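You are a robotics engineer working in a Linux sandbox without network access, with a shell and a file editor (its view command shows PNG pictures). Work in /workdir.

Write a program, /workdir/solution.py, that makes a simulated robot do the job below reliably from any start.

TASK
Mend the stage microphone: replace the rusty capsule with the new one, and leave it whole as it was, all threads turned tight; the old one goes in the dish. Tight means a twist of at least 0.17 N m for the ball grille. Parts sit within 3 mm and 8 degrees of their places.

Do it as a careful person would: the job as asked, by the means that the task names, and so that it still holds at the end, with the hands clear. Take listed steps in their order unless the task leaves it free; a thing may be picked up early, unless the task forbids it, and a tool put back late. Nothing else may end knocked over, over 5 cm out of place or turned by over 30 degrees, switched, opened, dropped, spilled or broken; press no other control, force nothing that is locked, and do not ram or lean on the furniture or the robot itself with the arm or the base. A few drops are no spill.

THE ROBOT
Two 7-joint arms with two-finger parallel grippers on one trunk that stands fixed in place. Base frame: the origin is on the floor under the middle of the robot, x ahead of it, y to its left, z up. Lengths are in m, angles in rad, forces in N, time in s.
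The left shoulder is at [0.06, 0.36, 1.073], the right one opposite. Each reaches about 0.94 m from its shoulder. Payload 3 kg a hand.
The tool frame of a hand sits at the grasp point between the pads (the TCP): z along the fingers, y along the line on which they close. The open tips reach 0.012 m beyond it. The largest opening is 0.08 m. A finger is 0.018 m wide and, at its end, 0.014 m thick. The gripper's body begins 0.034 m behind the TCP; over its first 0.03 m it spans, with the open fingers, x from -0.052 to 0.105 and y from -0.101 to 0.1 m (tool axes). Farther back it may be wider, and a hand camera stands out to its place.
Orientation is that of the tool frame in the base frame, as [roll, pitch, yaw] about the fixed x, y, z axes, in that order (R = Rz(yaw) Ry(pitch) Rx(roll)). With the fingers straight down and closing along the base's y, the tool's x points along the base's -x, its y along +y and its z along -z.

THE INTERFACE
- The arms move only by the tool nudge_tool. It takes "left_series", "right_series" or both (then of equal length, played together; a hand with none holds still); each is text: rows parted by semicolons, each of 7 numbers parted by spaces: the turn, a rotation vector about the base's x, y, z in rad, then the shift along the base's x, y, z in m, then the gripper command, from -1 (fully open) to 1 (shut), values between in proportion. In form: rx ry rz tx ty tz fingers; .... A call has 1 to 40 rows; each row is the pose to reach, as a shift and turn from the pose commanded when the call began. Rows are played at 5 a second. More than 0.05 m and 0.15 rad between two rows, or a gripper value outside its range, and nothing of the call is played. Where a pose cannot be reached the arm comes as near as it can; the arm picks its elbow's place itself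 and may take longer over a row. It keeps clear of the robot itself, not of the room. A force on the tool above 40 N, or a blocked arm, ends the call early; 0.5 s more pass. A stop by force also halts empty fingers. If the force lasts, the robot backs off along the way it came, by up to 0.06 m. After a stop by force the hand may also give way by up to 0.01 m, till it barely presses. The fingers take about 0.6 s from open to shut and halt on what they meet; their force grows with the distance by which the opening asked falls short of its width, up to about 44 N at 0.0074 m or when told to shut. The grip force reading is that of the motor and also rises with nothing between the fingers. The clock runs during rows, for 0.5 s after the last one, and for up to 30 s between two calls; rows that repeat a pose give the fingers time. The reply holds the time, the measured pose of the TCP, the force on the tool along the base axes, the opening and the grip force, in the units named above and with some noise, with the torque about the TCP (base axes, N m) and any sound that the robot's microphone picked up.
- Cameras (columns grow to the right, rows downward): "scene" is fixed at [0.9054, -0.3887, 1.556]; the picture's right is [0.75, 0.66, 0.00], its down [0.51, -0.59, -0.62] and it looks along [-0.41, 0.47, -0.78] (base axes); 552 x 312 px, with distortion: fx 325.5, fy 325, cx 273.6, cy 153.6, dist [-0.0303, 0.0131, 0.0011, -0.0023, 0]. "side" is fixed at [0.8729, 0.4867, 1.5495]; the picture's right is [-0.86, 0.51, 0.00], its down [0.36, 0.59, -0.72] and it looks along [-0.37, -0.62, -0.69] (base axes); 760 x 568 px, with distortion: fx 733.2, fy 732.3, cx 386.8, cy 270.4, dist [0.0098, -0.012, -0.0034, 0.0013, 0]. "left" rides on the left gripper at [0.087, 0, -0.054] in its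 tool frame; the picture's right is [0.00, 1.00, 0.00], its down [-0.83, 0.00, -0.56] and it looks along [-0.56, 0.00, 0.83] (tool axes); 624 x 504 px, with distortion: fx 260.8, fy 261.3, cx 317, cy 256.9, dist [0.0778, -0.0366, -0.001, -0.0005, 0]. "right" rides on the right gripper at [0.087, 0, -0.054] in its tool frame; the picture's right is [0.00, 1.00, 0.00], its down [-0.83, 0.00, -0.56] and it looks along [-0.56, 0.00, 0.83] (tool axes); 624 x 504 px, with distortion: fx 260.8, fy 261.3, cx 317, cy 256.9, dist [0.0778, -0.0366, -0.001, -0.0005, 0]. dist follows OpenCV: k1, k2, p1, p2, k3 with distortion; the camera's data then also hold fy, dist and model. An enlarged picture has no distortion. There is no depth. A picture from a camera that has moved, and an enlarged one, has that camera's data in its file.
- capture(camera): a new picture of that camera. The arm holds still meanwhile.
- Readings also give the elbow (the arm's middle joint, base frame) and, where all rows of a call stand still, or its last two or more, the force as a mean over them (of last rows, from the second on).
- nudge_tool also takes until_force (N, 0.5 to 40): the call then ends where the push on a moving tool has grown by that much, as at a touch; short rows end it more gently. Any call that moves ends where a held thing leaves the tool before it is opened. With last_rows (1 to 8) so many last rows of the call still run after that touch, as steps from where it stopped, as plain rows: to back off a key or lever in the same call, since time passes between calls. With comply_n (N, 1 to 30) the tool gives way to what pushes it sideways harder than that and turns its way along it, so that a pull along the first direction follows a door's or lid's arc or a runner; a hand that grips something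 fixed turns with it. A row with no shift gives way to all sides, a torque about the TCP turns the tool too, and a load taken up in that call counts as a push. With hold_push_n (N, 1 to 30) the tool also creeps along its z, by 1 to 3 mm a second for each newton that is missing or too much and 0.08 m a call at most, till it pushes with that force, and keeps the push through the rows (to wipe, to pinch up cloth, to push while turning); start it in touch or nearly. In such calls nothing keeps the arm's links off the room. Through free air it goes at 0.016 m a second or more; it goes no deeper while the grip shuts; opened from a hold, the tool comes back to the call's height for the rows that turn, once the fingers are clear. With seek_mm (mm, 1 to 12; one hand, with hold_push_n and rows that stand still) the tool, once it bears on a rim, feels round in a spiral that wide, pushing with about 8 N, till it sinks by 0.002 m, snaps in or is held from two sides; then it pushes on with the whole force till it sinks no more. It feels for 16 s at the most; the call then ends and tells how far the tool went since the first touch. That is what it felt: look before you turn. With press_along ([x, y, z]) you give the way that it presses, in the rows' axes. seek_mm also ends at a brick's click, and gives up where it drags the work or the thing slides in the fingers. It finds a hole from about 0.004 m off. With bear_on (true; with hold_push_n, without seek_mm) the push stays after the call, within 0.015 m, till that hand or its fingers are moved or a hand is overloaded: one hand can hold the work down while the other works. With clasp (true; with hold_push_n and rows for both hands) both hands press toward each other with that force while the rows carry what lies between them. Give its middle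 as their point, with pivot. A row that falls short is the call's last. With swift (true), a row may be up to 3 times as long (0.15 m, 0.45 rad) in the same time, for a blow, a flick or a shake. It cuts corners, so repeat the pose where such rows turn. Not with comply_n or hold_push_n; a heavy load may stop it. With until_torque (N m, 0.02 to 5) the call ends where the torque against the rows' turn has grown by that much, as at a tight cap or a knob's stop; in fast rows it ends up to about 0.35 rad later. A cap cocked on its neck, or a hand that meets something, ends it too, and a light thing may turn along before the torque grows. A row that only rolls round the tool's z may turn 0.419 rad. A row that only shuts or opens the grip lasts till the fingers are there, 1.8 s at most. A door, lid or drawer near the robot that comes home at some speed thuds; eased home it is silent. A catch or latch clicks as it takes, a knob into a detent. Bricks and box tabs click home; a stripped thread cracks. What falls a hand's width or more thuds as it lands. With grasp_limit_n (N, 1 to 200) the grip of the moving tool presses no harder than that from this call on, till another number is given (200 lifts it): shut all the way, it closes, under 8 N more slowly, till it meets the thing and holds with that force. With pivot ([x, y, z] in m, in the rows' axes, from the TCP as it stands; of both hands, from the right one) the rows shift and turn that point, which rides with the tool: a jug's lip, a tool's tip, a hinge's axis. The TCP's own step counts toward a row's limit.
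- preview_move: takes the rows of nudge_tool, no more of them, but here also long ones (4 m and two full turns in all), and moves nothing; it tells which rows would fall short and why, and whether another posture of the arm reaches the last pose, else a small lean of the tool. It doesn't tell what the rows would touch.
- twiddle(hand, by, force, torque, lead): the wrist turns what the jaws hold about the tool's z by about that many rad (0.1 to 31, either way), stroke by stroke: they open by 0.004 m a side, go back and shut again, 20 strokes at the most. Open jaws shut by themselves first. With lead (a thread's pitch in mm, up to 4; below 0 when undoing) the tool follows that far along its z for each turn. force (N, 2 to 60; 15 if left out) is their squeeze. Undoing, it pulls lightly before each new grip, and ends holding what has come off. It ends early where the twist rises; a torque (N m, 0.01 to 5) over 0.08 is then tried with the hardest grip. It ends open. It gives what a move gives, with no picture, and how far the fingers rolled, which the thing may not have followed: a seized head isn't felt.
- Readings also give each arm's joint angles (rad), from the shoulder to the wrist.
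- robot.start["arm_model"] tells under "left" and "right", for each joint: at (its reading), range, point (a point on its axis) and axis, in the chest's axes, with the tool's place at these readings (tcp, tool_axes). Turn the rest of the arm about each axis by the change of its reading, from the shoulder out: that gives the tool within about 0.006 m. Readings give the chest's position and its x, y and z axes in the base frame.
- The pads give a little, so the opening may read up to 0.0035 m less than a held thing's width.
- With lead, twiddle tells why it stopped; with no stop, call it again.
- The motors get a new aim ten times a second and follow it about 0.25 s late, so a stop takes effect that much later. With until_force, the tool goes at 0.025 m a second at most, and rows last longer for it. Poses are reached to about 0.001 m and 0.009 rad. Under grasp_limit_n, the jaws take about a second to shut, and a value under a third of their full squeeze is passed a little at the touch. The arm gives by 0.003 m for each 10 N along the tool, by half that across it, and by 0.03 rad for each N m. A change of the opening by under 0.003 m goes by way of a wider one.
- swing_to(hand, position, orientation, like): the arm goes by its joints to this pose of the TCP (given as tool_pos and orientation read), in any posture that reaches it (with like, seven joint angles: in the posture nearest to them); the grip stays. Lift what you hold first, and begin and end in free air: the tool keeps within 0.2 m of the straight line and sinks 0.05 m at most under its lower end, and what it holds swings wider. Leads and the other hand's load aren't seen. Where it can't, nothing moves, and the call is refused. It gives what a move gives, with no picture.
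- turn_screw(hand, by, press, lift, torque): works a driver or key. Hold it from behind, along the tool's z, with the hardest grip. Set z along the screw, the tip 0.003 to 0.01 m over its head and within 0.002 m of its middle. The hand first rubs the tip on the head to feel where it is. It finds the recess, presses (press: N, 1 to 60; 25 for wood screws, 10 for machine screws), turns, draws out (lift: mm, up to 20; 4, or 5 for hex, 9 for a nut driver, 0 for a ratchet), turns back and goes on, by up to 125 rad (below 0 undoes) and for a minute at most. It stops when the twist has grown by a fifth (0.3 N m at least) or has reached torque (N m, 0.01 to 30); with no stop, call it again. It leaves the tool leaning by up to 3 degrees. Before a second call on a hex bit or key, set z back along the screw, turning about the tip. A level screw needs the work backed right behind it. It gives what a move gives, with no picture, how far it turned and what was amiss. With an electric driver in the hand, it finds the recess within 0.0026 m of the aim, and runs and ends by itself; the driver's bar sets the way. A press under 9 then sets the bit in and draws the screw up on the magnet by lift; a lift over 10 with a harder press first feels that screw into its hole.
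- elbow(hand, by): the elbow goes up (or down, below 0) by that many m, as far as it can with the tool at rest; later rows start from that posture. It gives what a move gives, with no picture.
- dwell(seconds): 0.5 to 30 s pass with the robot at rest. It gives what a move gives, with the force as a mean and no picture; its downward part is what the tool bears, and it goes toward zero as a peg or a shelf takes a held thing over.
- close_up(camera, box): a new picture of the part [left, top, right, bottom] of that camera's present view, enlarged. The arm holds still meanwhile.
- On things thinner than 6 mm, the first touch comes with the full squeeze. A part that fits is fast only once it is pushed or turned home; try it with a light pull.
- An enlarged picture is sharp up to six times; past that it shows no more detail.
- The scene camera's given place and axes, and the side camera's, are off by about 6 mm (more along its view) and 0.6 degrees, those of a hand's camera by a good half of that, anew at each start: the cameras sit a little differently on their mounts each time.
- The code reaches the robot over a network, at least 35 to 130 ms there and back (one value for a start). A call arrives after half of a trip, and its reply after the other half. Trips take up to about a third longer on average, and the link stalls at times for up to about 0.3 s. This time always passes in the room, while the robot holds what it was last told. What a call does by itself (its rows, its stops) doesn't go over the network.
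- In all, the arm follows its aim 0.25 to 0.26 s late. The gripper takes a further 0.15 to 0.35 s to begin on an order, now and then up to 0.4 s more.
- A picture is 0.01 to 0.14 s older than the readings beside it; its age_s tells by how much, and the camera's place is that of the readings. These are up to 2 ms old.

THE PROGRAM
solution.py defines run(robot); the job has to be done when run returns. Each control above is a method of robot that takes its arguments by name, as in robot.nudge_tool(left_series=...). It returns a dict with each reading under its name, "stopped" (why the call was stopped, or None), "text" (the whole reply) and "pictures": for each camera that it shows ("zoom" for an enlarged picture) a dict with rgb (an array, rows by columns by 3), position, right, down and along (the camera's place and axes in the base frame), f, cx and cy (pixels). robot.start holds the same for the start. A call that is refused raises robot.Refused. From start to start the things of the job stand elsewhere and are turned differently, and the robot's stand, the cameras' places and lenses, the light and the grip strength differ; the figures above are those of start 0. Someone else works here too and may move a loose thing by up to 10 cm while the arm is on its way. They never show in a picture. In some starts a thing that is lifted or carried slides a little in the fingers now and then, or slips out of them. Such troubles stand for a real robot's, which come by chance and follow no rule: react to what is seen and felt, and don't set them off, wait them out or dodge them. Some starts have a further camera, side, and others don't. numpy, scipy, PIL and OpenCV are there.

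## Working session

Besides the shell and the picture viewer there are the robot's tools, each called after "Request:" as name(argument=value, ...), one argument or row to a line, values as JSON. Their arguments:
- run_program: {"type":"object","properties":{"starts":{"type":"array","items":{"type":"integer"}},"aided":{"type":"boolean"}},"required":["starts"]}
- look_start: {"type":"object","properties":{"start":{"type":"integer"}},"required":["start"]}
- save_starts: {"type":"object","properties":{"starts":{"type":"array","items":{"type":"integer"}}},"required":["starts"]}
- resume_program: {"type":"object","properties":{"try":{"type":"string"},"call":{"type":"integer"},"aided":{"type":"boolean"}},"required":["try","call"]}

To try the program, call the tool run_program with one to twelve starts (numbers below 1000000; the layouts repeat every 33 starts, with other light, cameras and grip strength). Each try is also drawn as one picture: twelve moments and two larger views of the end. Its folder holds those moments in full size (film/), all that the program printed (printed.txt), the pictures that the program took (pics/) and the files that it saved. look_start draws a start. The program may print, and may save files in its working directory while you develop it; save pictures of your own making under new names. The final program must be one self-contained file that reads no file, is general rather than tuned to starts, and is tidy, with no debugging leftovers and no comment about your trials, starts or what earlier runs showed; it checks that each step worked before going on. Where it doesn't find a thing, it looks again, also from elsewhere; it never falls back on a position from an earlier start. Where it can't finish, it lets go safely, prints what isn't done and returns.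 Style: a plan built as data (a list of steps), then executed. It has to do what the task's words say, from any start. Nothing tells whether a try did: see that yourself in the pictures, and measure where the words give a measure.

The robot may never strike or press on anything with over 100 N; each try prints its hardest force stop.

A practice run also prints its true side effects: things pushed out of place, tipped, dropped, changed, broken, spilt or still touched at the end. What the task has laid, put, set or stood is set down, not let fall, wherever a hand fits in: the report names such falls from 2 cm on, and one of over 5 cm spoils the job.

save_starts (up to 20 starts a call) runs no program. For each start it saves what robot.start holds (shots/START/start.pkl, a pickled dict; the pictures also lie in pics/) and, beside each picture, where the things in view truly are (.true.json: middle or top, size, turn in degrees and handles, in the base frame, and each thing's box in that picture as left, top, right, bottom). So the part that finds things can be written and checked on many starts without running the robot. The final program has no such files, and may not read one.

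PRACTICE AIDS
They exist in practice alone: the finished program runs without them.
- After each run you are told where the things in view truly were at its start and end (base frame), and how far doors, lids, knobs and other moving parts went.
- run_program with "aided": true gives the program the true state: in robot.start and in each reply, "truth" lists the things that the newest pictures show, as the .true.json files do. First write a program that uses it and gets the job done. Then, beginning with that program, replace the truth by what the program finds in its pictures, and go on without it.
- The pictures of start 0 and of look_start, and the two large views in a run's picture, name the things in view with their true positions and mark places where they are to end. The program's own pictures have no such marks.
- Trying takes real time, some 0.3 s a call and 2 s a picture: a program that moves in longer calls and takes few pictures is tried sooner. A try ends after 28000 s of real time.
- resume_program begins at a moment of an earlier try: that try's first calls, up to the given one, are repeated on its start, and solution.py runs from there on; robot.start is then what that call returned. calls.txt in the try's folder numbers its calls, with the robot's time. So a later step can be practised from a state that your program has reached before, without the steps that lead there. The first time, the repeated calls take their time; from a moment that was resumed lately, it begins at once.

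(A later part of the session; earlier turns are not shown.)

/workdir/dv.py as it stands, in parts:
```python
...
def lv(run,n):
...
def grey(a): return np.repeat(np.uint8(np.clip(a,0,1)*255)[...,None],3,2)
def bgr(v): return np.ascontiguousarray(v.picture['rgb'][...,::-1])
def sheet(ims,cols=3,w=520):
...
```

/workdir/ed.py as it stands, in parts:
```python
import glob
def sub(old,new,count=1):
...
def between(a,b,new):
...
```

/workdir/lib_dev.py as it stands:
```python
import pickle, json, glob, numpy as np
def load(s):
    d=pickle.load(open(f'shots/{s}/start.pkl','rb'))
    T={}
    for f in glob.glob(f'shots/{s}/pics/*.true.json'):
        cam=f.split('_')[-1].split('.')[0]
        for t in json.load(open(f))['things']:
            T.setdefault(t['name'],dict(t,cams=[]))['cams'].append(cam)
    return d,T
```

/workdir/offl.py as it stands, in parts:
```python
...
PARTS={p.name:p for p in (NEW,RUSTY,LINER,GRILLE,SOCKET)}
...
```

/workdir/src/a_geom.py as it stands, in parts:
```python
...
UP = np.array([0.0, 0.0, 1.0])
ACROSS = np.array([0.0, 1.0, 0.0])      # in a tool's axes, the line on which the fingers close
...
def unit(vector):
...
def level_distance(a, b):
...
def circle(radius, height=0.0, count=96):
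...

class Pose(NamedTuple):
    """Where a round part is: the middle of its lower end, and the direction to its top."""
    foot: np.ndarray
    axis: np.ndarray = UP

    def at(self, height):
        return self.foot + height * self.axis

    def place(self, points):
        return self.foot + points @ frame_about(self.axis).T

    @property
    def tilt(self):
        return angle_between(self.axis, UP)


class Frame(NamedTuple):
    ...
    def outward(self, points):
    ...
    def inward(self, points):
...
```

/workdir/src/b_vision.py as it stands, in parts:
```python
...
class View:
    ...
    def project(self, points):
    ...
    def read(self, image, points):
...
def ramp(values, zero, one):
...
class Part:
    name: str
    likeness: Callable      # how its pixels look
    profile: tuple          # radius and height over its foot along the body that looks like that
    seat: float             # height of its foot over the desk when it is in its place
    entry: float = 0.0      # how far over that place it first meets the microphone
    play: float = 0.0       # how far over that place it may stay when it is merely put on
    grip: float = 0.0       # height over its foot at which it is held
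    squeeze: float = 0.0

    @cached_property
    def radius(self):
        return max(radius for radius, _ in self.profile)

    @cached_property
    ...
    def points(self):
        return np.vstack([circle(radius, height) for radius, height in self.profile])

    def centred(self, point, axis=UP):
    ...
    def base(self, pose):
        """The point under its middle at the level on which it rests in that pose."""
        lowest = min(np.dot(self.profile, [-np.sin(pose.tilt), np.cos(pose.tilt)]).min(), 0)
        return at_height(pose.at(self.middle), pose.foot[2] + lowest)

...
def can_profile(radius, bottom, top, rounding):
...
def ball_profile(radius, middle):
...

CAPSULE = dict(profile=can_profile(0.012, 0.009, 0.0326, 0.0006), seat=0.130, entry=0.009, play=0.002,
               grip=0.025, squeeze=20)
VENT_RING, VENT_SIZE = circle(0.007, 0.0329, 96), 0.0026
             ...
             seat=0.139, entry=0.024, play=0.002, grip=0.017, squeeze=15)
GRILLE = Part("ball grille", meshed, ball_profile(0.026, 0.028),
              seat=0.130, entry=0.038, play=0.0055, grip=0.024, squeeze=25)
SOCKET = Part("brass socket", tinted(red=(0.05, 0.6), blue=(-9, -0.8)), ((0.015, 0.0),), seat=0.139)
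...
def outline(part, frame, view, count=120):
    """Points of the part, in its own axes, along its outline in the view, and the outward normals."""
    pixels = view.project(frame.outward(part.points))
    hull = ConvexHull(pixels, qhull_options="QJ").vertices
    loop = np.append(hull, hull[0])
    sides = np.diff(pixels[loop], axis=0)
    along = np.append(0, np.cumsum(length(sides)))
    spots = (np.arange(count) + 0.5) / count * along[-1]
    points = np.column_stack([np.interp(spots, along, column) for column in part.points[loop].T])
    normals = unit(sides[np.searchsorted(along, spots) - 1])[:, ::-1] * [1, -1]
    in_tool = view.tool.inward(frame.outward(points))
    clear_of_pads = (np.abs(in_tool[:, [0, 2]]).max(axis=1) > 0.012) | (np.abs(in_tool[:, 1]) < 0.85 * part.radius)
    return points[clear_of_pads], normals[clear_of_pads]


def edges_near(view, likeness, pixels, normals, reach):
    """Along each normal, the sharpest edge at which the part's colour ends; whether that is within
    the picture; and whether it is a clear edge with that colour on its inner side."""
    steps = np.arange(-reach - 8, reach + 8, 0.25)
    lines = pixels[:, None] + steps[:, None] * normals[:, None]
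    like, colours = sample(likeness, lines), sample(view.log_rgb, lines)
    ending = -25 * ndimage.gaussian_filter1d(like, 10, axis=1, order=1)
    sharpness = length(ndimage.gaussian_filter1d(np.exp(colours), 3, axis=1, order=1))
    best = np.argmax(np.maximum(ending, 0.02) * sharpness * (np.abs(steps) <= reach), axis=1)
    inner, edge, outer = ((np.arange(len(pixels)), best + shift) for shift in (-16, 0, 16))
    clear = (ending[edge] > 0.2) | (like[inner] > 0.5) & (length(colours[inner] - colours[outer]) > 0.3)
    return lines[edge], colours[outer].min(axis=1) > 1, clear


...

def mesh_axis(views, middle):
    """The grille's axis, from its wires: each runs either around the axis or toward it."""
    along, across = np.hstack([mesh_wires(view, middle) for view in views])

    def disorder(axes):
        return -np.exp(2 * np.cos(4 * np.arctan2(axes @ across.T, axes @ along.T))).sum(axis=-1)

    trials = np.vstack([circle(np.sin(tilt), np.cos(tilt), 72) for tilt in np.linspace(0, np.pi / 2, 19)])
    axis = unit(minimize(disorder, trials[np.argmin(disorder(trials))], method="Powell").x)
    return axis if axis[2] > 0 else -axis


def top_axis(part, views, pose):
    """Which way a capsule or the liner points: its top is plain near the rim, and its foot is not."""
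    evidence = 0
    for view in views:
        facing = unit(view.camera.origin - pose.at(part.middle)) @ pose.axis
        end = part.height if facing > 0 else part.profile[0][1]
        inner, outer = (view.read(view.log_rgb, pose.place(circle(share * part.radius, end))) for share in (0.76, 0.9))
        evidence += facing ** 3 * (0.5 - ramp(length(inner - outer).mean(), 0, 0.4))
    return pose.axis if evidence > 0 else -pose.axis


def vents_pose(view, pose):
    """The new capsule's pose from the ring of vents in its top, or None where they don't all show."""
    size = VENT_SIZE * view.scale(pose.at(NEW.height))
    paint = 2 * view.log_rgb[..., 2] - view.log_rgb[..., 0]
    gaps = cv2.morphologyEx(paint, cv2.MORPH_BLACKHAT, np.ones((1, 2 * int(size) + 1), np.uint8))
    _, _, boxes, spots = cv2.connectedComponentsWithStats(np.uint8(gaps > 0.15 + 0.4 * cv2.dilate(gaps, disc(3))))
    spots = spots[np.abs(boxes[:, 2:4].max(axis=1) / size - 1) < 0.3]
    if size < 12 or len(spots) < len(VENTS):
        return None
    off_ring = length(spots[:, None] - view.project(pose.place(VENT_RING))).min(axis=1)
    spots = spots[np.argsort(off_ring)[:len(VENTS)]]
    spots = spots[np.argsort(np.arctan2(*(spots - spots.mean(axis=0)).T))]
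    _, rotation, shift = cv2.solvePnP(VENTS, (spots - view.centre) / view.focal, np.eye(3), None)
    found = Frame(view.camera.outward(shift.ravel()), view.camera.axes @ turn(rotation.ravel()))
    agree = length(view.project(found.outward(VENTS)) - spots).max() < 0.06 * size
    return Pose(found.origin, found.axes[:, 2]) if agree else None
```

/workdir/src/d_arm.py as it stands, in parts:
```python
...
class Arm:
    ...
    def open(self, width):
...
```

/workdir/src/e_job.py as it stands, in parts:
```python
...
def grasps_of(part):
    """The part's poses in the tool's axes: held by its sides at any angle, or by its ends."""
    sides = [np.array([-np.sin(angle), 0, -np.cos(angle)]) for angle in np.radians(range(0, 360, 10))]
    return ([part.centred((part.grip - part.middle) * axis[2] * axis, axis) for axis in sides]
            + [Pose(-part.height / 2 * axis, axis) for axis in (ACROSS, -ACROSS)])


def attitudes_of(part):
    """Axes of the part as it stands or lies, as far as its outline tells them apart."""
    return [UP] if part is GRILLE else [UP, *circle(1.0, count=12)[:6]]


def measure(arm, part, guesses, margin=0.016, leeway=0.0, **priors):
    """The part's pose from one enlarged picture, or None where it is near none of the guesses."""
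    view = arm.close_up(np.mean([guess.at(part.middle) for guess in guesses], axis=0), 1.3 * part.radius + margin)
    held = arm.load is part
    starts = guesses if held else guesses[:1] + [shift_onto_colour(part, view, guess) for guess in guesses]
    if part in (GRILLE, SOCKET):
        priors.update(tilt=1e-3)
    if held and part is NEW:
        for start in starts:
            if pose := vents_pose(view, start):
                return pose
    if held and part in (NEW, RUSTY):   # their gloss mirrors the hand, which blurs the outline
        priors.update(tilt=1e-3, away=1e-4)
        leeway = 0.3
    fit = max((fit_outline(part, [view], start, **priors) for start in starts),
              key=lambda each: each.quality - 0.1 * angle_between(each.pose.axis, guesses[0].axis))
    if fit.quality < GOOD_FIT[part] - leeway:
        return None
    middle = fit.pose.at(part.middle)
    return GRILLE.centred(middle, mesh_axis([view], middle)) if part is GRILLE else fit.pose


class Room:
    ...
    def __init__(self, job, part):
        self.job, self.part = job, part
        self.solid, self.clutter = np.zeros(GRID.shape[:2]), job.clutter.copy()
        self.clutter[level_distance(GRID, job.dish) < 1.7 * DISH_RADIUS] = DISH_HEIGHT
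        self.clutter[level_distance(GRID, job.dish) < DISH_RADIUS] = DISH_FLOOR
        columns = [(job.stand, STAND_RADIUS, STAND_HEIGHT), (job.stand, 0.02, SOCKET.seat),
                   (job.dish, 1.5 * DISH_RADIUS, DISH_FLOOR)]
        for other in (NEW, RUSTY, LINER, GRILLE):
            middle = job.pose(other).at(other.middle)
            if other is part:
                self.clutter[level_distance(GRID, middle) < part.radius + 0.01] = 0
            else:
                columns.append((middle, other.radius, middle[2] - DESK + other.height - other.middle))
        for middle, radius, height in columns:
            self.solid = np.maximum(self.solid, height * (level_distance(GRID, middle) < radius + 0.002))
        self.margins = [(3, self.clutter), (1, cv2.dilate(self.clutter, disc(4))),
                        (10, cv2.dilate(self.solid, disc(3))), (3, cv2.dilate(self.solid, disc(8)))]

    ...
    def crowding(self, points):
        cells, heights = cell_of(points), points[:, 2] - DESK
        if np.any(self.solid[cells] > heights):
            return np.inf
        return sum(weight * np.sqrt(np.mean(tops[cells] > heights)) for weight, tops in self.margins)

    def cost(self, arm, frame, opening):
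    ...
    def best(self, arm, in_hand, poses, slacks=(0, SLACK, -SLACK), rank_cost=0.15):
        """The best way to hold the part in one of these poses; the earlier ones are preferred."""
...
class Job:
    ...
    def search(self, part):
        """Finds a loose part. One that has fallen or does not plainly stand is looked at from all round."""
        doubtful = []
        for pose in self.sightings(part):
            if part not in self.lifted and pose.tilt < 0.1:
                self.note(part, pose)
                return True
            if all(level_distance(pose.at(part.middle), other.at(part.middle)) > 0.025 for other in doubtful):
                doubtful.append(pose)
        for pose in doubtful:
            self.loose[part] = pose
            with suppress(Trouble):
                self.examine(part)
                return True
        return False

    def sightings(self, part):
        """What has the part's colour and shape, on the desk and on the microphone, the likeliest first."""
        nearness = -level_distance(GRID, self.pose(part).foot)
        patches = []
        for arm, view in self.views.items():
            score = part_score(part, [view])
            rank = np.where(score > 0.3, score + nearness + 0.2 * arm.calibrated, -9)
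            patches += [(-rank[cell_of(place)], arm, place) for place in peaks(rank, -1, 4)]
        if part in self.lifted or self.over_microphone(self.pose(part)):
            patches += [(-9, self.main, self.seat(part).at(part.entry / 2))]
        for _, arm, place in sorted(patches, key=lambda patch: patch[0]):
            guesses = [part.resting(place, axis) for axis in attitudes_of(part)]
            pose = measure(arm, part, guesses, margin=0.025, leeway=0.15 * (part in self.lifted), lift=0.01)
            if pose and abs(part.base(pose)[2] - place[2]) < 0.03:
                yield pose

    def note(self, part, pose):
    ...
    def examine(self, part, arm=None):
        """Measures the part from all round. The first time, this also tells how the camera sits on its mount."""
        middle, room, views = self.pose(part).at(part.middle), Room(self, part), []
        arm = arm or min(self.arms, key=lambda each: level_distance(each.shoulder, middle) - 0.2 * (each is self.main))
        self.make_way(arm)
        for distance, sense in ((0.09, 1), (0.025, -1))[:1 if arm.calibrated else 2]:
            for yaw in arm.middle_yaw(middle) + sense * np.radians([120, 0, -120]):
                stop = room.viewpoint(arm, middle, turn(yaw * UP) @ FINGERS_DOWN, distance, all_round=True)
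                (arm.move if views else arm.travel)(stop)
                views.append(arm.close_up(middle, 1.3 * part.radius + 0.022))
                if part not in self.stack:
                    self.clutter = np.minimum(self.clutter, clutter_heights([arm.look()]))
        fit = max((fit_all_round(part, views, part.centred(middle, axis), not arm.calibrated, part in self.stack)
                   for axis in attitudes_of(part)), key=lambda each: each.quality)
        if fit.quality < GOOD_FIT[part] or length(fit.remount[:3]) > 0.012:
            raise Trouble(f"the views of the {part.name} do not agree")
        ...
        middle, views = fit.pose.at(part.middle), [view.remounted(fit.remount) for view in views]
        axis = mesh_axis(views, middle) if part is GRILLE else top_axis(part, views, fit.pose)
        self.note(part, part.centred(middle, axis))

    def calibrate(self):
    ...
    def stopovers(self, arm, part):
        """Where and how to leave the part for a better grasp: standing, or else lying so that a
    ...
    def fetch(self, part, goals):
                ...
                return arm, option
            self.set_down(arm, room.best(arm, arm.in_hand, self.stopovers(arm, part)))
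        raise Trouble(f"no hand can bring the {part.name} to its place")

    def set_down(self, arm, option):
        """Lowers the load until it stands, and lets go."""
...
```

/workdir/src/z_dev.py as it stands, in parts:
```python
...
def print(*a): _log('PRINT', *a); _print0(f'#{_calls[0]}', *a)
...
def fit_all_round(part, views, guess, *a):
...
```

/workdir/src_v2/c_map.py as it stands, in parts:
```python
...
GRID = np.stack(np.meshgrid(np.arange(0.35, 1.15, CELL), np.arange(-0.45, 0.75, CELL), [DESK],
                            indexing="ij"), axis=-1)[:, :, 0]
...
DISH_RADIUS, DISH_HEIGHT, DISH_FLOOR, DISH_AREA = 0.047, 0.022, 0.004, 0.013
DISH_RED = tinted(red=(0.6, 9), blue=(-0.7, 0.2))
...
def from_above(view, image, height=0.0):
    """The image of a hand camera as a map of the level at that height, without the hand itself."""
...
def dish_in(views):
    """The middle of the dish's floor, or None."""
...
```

View /workdir/v/a.png

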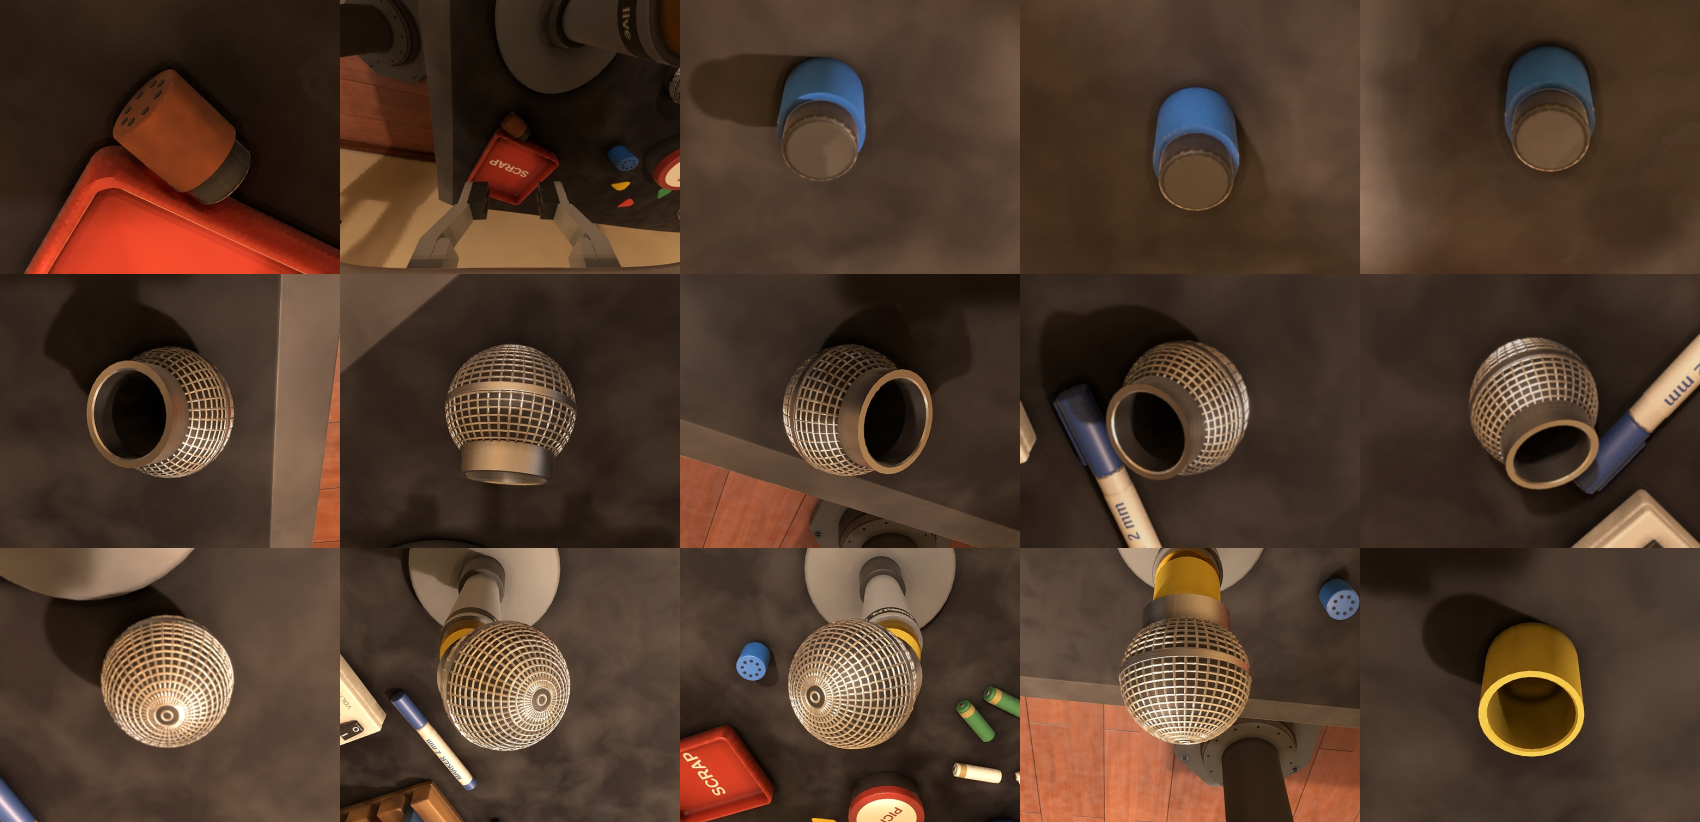

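```bash
cd /workdir && cat > e_.py <<'E'
from ed import *
sub('''    entry: float = 0.0 ''','''    neck: tuple = ()        # the same for the plug or collar under that body
    entry: float = 0.0 ''')
sub('''    seat: float             # height of its foot over the desk when it is in its place
    neck: tuple = ()        # the same for the plug or collar under that body
''','''    neck: tuple = ()        # the same for a plug or collar under that body
    seat: float = 0.0       # height of its foot over the desk when it is in its place
''')
sub('''        return np.vstack([circle(radius, height) for radius, height in self.profile])
''','''        return revolved(self.profile)
''')
sub('''class Pose(NamedTuple):''','''def revolved(profile):
    return np.vstack([circle(radius, height) for radius, height in profile])


class Pose(NamedTuple):''')
sub('''min(np.dot(self.profile, [-np.sin(pose.tilt), np.cos(pose.tilt)]).min(), 0)''','''np.dot(self.profile + self.neck, [-np.sin(pose.tilt), np.cos(pose.tilt)]).min()''')
sub('''CAPSULE = dict(profile=can_profile(0.012, 0.009, 0.0326, 0.0006), seat=0.130, entry=0.009, play=0.002,
               grip=0.025, squeeze=20)''','''CAPSULE = dict(profile=can_profile(0.012, 0.009, 0.0326, 0.0006), neck=((0.0098, 0.0), (0.0098, 0.009)),
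               seat=0.130, entry=0.009, play=0.002, grip=0.025, squeeze=20)''')
sub('''ball_profile(0.026, 0.028),
''','''ball_profile(0.026, 0.028), neck=((0.0177, 0.0), (0.0177, 0.01)),
''')
between('''    clear_of_pads = ''','''def edges_near''','''    visible = (np.abs(in_tool[:, [0, 2]]).max(axis=1) > 0.012) | (np.abs(in_tool[:, 1]) < 0.85 * part.radius)
    if part.neck and frame.inward(view.camera.origin)[2] < part.height:
        neck = cv2.convexHull(np.float32(view.project(frame.outward(revolved(part.neck)))))
        visible &= [cv2.pointPolygonTest(neck, pixel, False) < 0 for pixel in view.project(frame.outward(points))]
    return points[visible], normals[visible]


''')
between('def top_axis(','def vents_pose','''def top_axis(part, views, pose):
    """The pose's axis or its reverse: at a part's foot, but not at its top, the rim stands out from
    what lies within it."""
    radius, height = GRILLE.neck[0] if part is GRILLE else part.profile[0]
    middle, evidence = pose.at(part.middle), 0
    for view in views:
        facing = unit(view.camera.origin - middle) @ pose.axis
        foot_first = part.centred(middle, -np.sign(facing) * pose.axis)
        inner, rim = (view.read(view.log_rgb, foot_first.place(circle(share * radius, height))) for share in (0.74, 0.9))
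        evidence += facing ** 3 * (0.5 - ramp((rim - inner).mean(axis=0).max(), 0, 0.3))
    return pose.axis if evidence > 0 else -pose.axis


''')
sub('def mesh_axis(views, middle):','def mesh_axis(views, middle, roughly=UP):')
sub('return axis if axis[2] > 0 else -axis','return axis if axis @ roughly > 0 else -axis')
sub('mesh_axis([view], middle))','mesh_axis([view], middle, guesses[0].axis))')
sub('''        axis = mesh_axis(views, middle) if part is GRILLE else top_axis(part, views, fit.pose)
        self.note(part, part.centred(middle, axis))
''','''        axis = mesh_axis(views, middle) if part is GRILLE else fit.pose.axis
        self.note(part, part.centred(middle, top_axis(part, views, part.centred(middle, axis))))
''')
sub('''    return [UP] if part is GRILLE else [UP, *circle(1.0, count=12)[:6]]''','''    return [UP, -UP] + ([] if part is GRILLE else list(circle(1.0, count=12)[:6]))''')
sub('''for axis in (ACROSS, -ACROSS)])''','''for axis in (ACROSS, -ACROSS) if part is not GRILLE])''')
# room
sub('''        self.clutter[level_distance(GRID, job.dish) < 1.7 * DISH_RADIUS] = DISH_HEIGHT
''','''        self.clutter[(level_distance(GRID, job.dish) < 1.8 * DISH_RADIUS) & (job.clutter > 0)] = DISH_HEIGHT
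''')
sub('''                self.clutter[level_distance(GRID, middle) < part.radius + 0.01] = 0
''','''                for height in (part.middle, part.radius):
                    self.clutter[level_distance(GRID, job.pose(part).at(height)) < part.radius + 0.005] = 0
''')
sub('''        return sum(weight * np.sqrt(np.mean(tops[cells] > heights)) for weight, tops in self.margins)
''','''        tips_in_clutter = np.sum((self.clutter[cells] > heights) & (heights < 0.02))
        return 0.03 * tips_in_clutter + sum(weight * np.sqrt(np.mean(tops[cells] > heights))
                                            for weight, tops in self.margins)
''')
sub('''            self.set_down(arm, room.best(arm, arm.in_hand, self.stopovers(arm, part)))
''','''            self.set_down(arm, room.best(arm, arm.in_hand, self.stopovers(arm, part)))
            self.examine(part)
''')
sub('''            pose = measure(arm, part, guesses, margin=0.025, leeway=0.15 * (part in self.lifted), lift=0.01)
            if pose and abs(part.base(pose)[2] - place[2]) < 0.03:
                yield pose
''','''            with suppress(Trouble):
                pose = measure(arm, part, guesses, margin=0.025, leeway=0.15 * (part in self.lifted), lift=0.01)
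                if pose and abs(part.base(pose)[2] - place[2]) < 0.03:
                    yield pose
''')
E
python e_.py; cat > t_ex.py <<'E'
from offl import *
import re
np.set_printoptions(precision=2)
for d in sorted(glob.glob('runs/%s*'%sys.argv[1])):
    run=d[5:]; last=None
    for l in open(d+'/log.txt'):
        m=re.search(r'EXAMINE (.*) views (\d+) (\d+) .* TRUE \[(.*?)\] z\S+ tilt(\S+)',l)
        if not m or int(m[2])<20 or int(m[3])-int(m[2])!=5: continue
        part=PARTS[m[1]]; t=np.array([float(x) for x in m[4].split()])/1e3
        V=[lv(run,n) for n in range(int(m[2]),int(m[3]),2)]; mid=V[0].args[0]
        key=(part,tuple(np.round(mid/.03)),m[5])
        if key==last: continue
        last=key
        fits=[fit_all_round(part,V,part.centred(mid,a),False,False) for a in attitudes_of(part)]
        f=max(fits,key=lambda e:e.quality); c=f.pose.at(part.middle); ax=mesh_axis(V,c) if part is GRILLE else f.pose.axis
        ax=top_axis(part,V,part.centred(c,ax)); p=part.centred(c,ax); ev=[]
        r,h=GRILLE.neck[0] if part is GRILLE else part.profile[0]
        for v in V:
            fa=unit(v.camera.origin-c)@ax; q=part.centred(c,-np.sign(fa)*ax); i,o=(v.read(v.log_rgb,q.place(circle(s*r,h))) for s in (.74,.9)); ev.append('%.1f:%.2f'%(fa,(o-i).mean(0).max()))
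        print(run[:3],run[9:],m[2],part.name[:5],'q%.2f'%f.quality,np.round((p.at(part.height/2)-t)*1e3),'tilt %.0f/%s'%(np.degrees(p.tilt),m[5]),*ev,flush=True)
E
python t_ex.py '02[4678]'; cat > t_c.py <<'E'
from dv import *
V=[lv('028_start31',n) for n in range(156,162)]
print([dish_in([v]) for v in V])
sheet([bgr(v) for v in V[:4]]+[grey(from_above(v,DISH_RED(v),.011)) for v in V[:4]],4,400)
E
python t_c.py
```

```text
024 17 35 foam  q0.99 [-0. -1.  1.] tilt 180/180 -0.8:1.84 -0.8:1.01 -0.8:2.04
024 17 61 rusty q0.95 [ 6.  6. -0.] tilt 89/90 0.5:-0.13 -0.1:0.07 -0.3:0.06
026 17 31 ball  q0.77 [-0. -1.  0.] tilt 37/37 0.8:-0.12 0.8:-0.11 0.4:-0.01
026 17 54 foam  q1.00 [-1. -0. -0.] tilt 180/180 -0.8:1.96 -0.8:1.27 -0.8:2.10
026 17 162 foam  q0.07 [324. 146. 870.] tilt 86/90 -0.4:-0.14 -0.0:-0.06 0.4:-0.18
027 15 35 foam  q0.96 [-1.  1. -0.] tilt 0/0 0.9:-0.01 0.9:-0.02 0.9:-0.00
027 15 58 rusty q0.98 [-0.  1.  0.] tilt 180/180 -0.9:0.23 -0.9:0.16 -0.9:0.20
027 15 81 new c q0.83 [-1.  1.  0.] tilt 91/90 0.4:0.07 -0.0:-0.24 -0.4:0.16
027 16 35 foam  q0.74 [-1. -1.  1.] tilt 0/0 0.9:0.00 0.9:0.18 0.9:0.00
027 16 58 rusty q0.96 [-1. -1. -0.] tilt 91/90 -0.4:0.31 0.5:-0.00 -0.1:0.26
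027 16 97 new c q1.00 [-1. -0.  1.] tilt 0/0 0.9:-0.01 0.9:0.00 0.9:-0.00
027 16 135 rusty q0.87 [ 8.  2. -0.] tilt 89/90 0.7:0.12 0.2:0.38 -0.1:0.04
027 20 35 foam  q1.00 [0. 0. 0.] tilt 0/0 0.9:0.00 0.8:0.09 0.9:-0.00
027 20 68 rusty q0.13 [1047. 1122.  771.] tilt 89/90 0.4:-0.07 -0.0:-0.02 0.0:-0.00
027 20 100 rusty q0.20 [1019. 1109.  760.] tilt 89/90 0.3:-0.01 0.6:0.07 -0.1:-0.02
027 20 121 rusty q0.25 [1052. 1116.  764.] tilt 90/90 0.3:-0.07 0.5:0.19 0.1:-0.72
027 20 153 rusty q0.17 [1042. 1121.  759.] tilt 89/90 0.4:-0.02 -0.1:0.04 -0.1:-0.09
027 20 174 rusty q0.22 [1053. 1111.  755.] tilt 92/90 0.3:-0.11 0.5:0.09 0.0:-1.10
027 20 195 rusty q0.25 [1021. 1114.  746.] tilt 90/90 0.3:0.01 0.6:0.03 -0.1:-0.05
027 20 212 rusty q0.13 [1014. 1117.  766.] tilt 88/90 0.4:0.09 -0.2:-0.02 -0.1:-0.03
027 20 233 rusty q0.19 [1048. 1121.  763.] tilt 87/90 0.4:-0.01 -0.0:0.03 0.1:-0.06
027 20 314 rusty q0.32 [1048. 1117.  767.] tilt 92/90 0.3:0.01 0.5:0.03 0.0:-0.01
027 20 335 rusty q0.17 [1047. 1122.  766.] tilt 88/90 0.4:-0.02 -0.0:0.01 0.1:-0.00
027 20 341 rusty q0.13 [ 978. 1115.  761.] tilt 89/90 0.2:-0.04 0.5:-0.02 0.5:-0.00
027 20 358 rusty q0.15 [1064. 1118.  737.] tilt 20/90 0.7:0.07 0.6:-0.07 0.9:0.05
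027 21 34 foam  q1.00 [-0. -0. -1.] tilt 0/0 0.8:-0.00 0.8:0.12 0.9:-0.01
027 21 57 rusty q1.00 [-0. -1. -0.] tilt 0/0 0.8:0.02 0.8:-0.00 0.9:0.01
027 21 80 new c q0.83 [-1. -0. -0.] tilt 91/90 0.4:0.05 -0.5:0.37 0.1:-0.02
027 23 36 foam  q0.79 [-1. -1.  1.] tilt 0/0 0.9:-0.00 0.9:0.02 0.9:-0.05
027 23 59 rusty q0.91 [-0. -1. -0.] tilt 91/90 0.5:-0.00 -0.0:-0.08 -0.3:-0.09
027 24 32 foam  q0.89 [ 1. -1.  0.] tilt 0/0 0.9:0.00 0.9:0.11 0.9:-0.00
027 24 55 rusty q0.94 [ 1. -0.  1.] tilt 91/90 -0.3:0.13 0.1:0.04 0.2:0.01
027 24 78 new c q0.96 [0. 0. 1.] tilt 91/90 -0.4:0.17 -0.0:-0.16 0.2:0.06
027 24 162 rusty q0.77 [ 0.  0. -0.] tilt 90/90 -0.2:0.25 -0.4:0.29 0.4:0.05
028 27 34 foam  q0.99 [-0. -1.  0.] tilt 0/0 0.9:-0.00 0.9:0.00 0.9:-0.01
028 27 177 rusty q0.07 [  39. -169.  782.] tilt 86/90 -0.0:0.01 -0.1:-0.46 0.4:0.06
028 28 36 foam  q1.00 [-1. -1.  1.] tilt 0/0 0.9:0.00 0.9:0.00 0.9:-0.00
028 28 58 rusty q0.87 [-9.  4. -0.] tilt 89/90 -0.1:-0.03 -0.3:-0.06 0.5:0.03
028 29 36 foam  q0.88 [ 0. -1. -0.] tilt 0/0 0.9:0.00 0.9:0.00 0.9:0.00
028 29 58 rusty q0.91 [ 4. -9. -1.] tilt 89/90 -0.2:0.06 0.5:0.08 -0.2:0.05
028 29 83 new c q0.75 [ 1. -1. -1.] tilt 179/180 -0.9:0.38 -0.9:0.51 -0.9:0.33
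028 29 203 ball  q0.68 [ 0. -1. -0.] tilt 0/0 0.9:-0.20 0.9:-0.15 0.9:-0.23
028 29 231 rusty q0.81 [ 1. -0. -1.] tilt 90/90 -0.1:0.42 -0.2:0.23 0.3:0.08
028 30 33 foam  q1.00 [1. 0. 1.] tilt 0/0 0.9:0.00 0.9:-0.00 0.9:0.00
028 30 55 rusty q0.99 [0. 0. 1.] tilt 0/0 0.9:-0.00 0.9:-0.01 0.9:0.03
028 30 81 new c q1.00 [ 1. -0.  1.] tilt 0/0 0.9:-0.01 0.9:0.00 0.9:0.01
028 30 111 ball  q0.67 [ 1. -0. -1.] tilt 137/138 -0.8:1.11 -0.3:-0.06 -0.8:1.39
028 31 35 foam  q1.00 [ 0. -1.  0.] tilt 0/0 0.9:0.00 0.9:-0.01 0.9:0.00
028 31 57 rusty q0.84 [ 0. -1.  0.] tilt 92/90 -0.6:0.26 -0.5:0.33 0.1:0.05
028 31 80 new c q0.99 [ 0. -0. -0.] tilt 90/90 0.1:-0.03 0.4:-0.00 -0.5:0.22
028 31 112 ball  q0.51 [ 1. -1. -1.] tilt 149/151 -0.8:0.59 -0.7:0.72 -1.0:0.99
028 31 130 ball  q0.64 [ 1. -1. -1.] tilt 149/151 -0.8:0.78 -0.7:0.73 -1.0:1.19
028 32 35 foam  q0.99 [-1. -1. -1.] tilt 0/0 0.9:-0.01 0.9:0.12 0.9:-0.00
028 32 57 rusty q0.97 [-0. -1. -0.] tilt 1/0 0.9:-0.01 0.9:0.04 0.9:0.00
028 32 80 new c q1.00 [ 0. -1.  0.] tilt 0/0 0.9:0.01 0.9:-0.00 0.9:0.02
028 32 109 ball  q0.73 [-1. -1. -1.] tilt 0/0 0.9:-0.19 0.9:-0.16 0.9:-0.15
[None, None, None, None, None, None]
```

View /workdir/v/a.png

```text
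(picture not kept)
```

```bash
cd /workdir && wc -l src/*.py && cat build.sh && cat src/c_map.py
```

```text
  119 src/a_geom.py
  335 src/b_vision.py
   90 src/c_map.py
  222 src/d_arm.py
  608 src/e_job.py
   79 src/z_dev.py
   18 src/zz_drop.py
 1471 total
#!/bin/bash
cd /workdir
cat src/[a-e]_*.py > solution.py
if [ "$1" = dev ] || [ "$1" = drop ]; then cat src/z_dev.py >> solution.py; fi
if [ "$1" = drop ]; then echo "SEED = ${2:-0}; DROP = [${3:-GRILLE, LINER, RUSTY, NEW}]" >> solution.py; cat src/zz_drop.py >> solution.py; fi
python -c "import solution" && wc -l solution.py

# ------------------------------------------------------------------------------- maps of the desk

DESK = 0.75
CELL = 0.003
GRID = np.stack(np.meshgrid(np.arange(0.35, 1.15, CELL), np.arange(-0.45, 0.75, CELL), [DESK],
                            indexing="ij"), axis=-1)[:, :, 0]
STAND_RADIUS, STAND_HEIGHT = 0.058, 0.010
DISH_RADIUS, DISH_HEIGHT, DISH_FLOOR, DISH_AREA = 0.047, 0.022, 0.004, 0.013
DISH_RED = tinted(red=(0.6, 9), blue=(-0.7, 0.2))


def cell_of(points):
    index = np.round((points[..., :2] - GRID[0, 0, :2]) / CELL).astype(int)
    return tuple(np.moveaxis(np.clip(index, 0, np.array(GRID.shape[:2]) - 1), -1, 0))


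def from_above(view, image, height=0.0):
    """The image of a hand camera as a map of the level at that height, without the hand itself."""
    fingers_begin = int(view.centre[1] + 0.22 * view.focal[1])
    return view.read(image[:fingers_begin], GRID + height * UP)


def desk_colour(view):
    """Brightness and tint of the desk, which is the commonest dark thing in the view."""
    brightness, tint = from_above(view, view.brightness), from_above(view, view.tint)
    dark = (brightness > 1) & (brightness < np.percentile(brightness[brightness > 1], 60))
    return np.median(brightness[dark]), np.median(tint[dark], axis=0)


def bare_pixels(view):
    brightness, tint = desk_colour(view)
    return (view.brightness < brightness + 0.5) & (length(cv2.blur(view.tint, (3, 3)) - tint) < 0.22)


def clutter_heights(views):
    """For each cell, the lowest height at which some view sees past it onto the bare desk."""
    heights = np.full(GRID.shape[:2], 0.25)
    bare = [bare_pixels(view) for view in views]
    for height in np.linspace(0.48, 0, 13) ** 2:
        heights[sum(from_above(view, mask, height) > 0.9 for view, mask in zip(views, bare)) > 0] = height
    return ndimage.median_filter(heights, 3)


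def peaks(score, least, count=3):
    """The places of the highest summits of a map."""
    rows, columns = np.nonzero((score == ndimage.maximum_filter(score, 15)) & (score > least))
    best = np.argsort(-score[rows, columns])[:count]
    return list(GRID[rows[best], columns[best]])


def patch_score(likeness, inner, outer):
    """How well a patch fills a circle of the inner radius about each cell and ends at the outer one."""
    reach = int(outer / CELL) + 3
    distance = CELL * np.hypot(*np.mgrid[-reach:reach + 1, -reach:reach + 1])
    inside, around = distance < inner, (distance > outer) & (distance < reach * CELL)
    return cv2.filter2D(likeness, -1, inside / inside.sum() - around / around.sum())


def part_score(part, views):
    maps = [from_above(view, part.likeness(view, view.scale(at_height(view.tool.origin, DESK))), part.middle)
            for view in views]
    return np.max([patch_score(likeness, part.radius, 1.6 * part.radius) for likeness in maps], axis=0)


def stand_score(views):
    """How well each cell is the middle of a light disc as large as the microphone's stand."""
    reach = int(STAND_RADIUS / CELL) + 2
    offsets = CELL * np.moveaxis(np.mgrid[-reach:reach + 1, -reach:reach + 1], 0, -1)
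    rim = np.abs(length(offsets) - STAND_RADIUS) < CELL
    inward = -unit(offsets) * (rim / rim.sum())[..., None]
    scores = []
    for view in views:
        slope = np.dstack(np.gradient(from_above(view, view.brightness, STAND_HEIGHT)))
        slope /= length(slope)[..., None] + 0.05
        scores.append(sum(cv2.filter2D(slope[..., k], -1, inward[..., k]) for k in (0, 1)))
    return np.max(scores, axis=0)


def dish_in(views):
    """The middle of the dish's floor, or None."""
    red = np.max([from_above(view, DISH_RED(view), DISH_HEIGHT / 2) for view in views], axis=0) > 0.5
    solid = ndimage.binary_opening(ndimage.binary_closing(red, disc(4)), disc(5))
    patches = ndimage.label(solid)[0]
    for place in peaks(patch_score(solid.astype(np.float32), DISH_RADIUS, 1.7 * DISH_RADIUS), 0.5):
        patch = solid & (patches == patches[cell_of(place)])
        if 0.7 < patch.sum() * CELL ** 2 / DISH_AREA < 1.5:
            return GRID[patch].mean(axis=0) + DISH_FLOOR * UP
    return None
```

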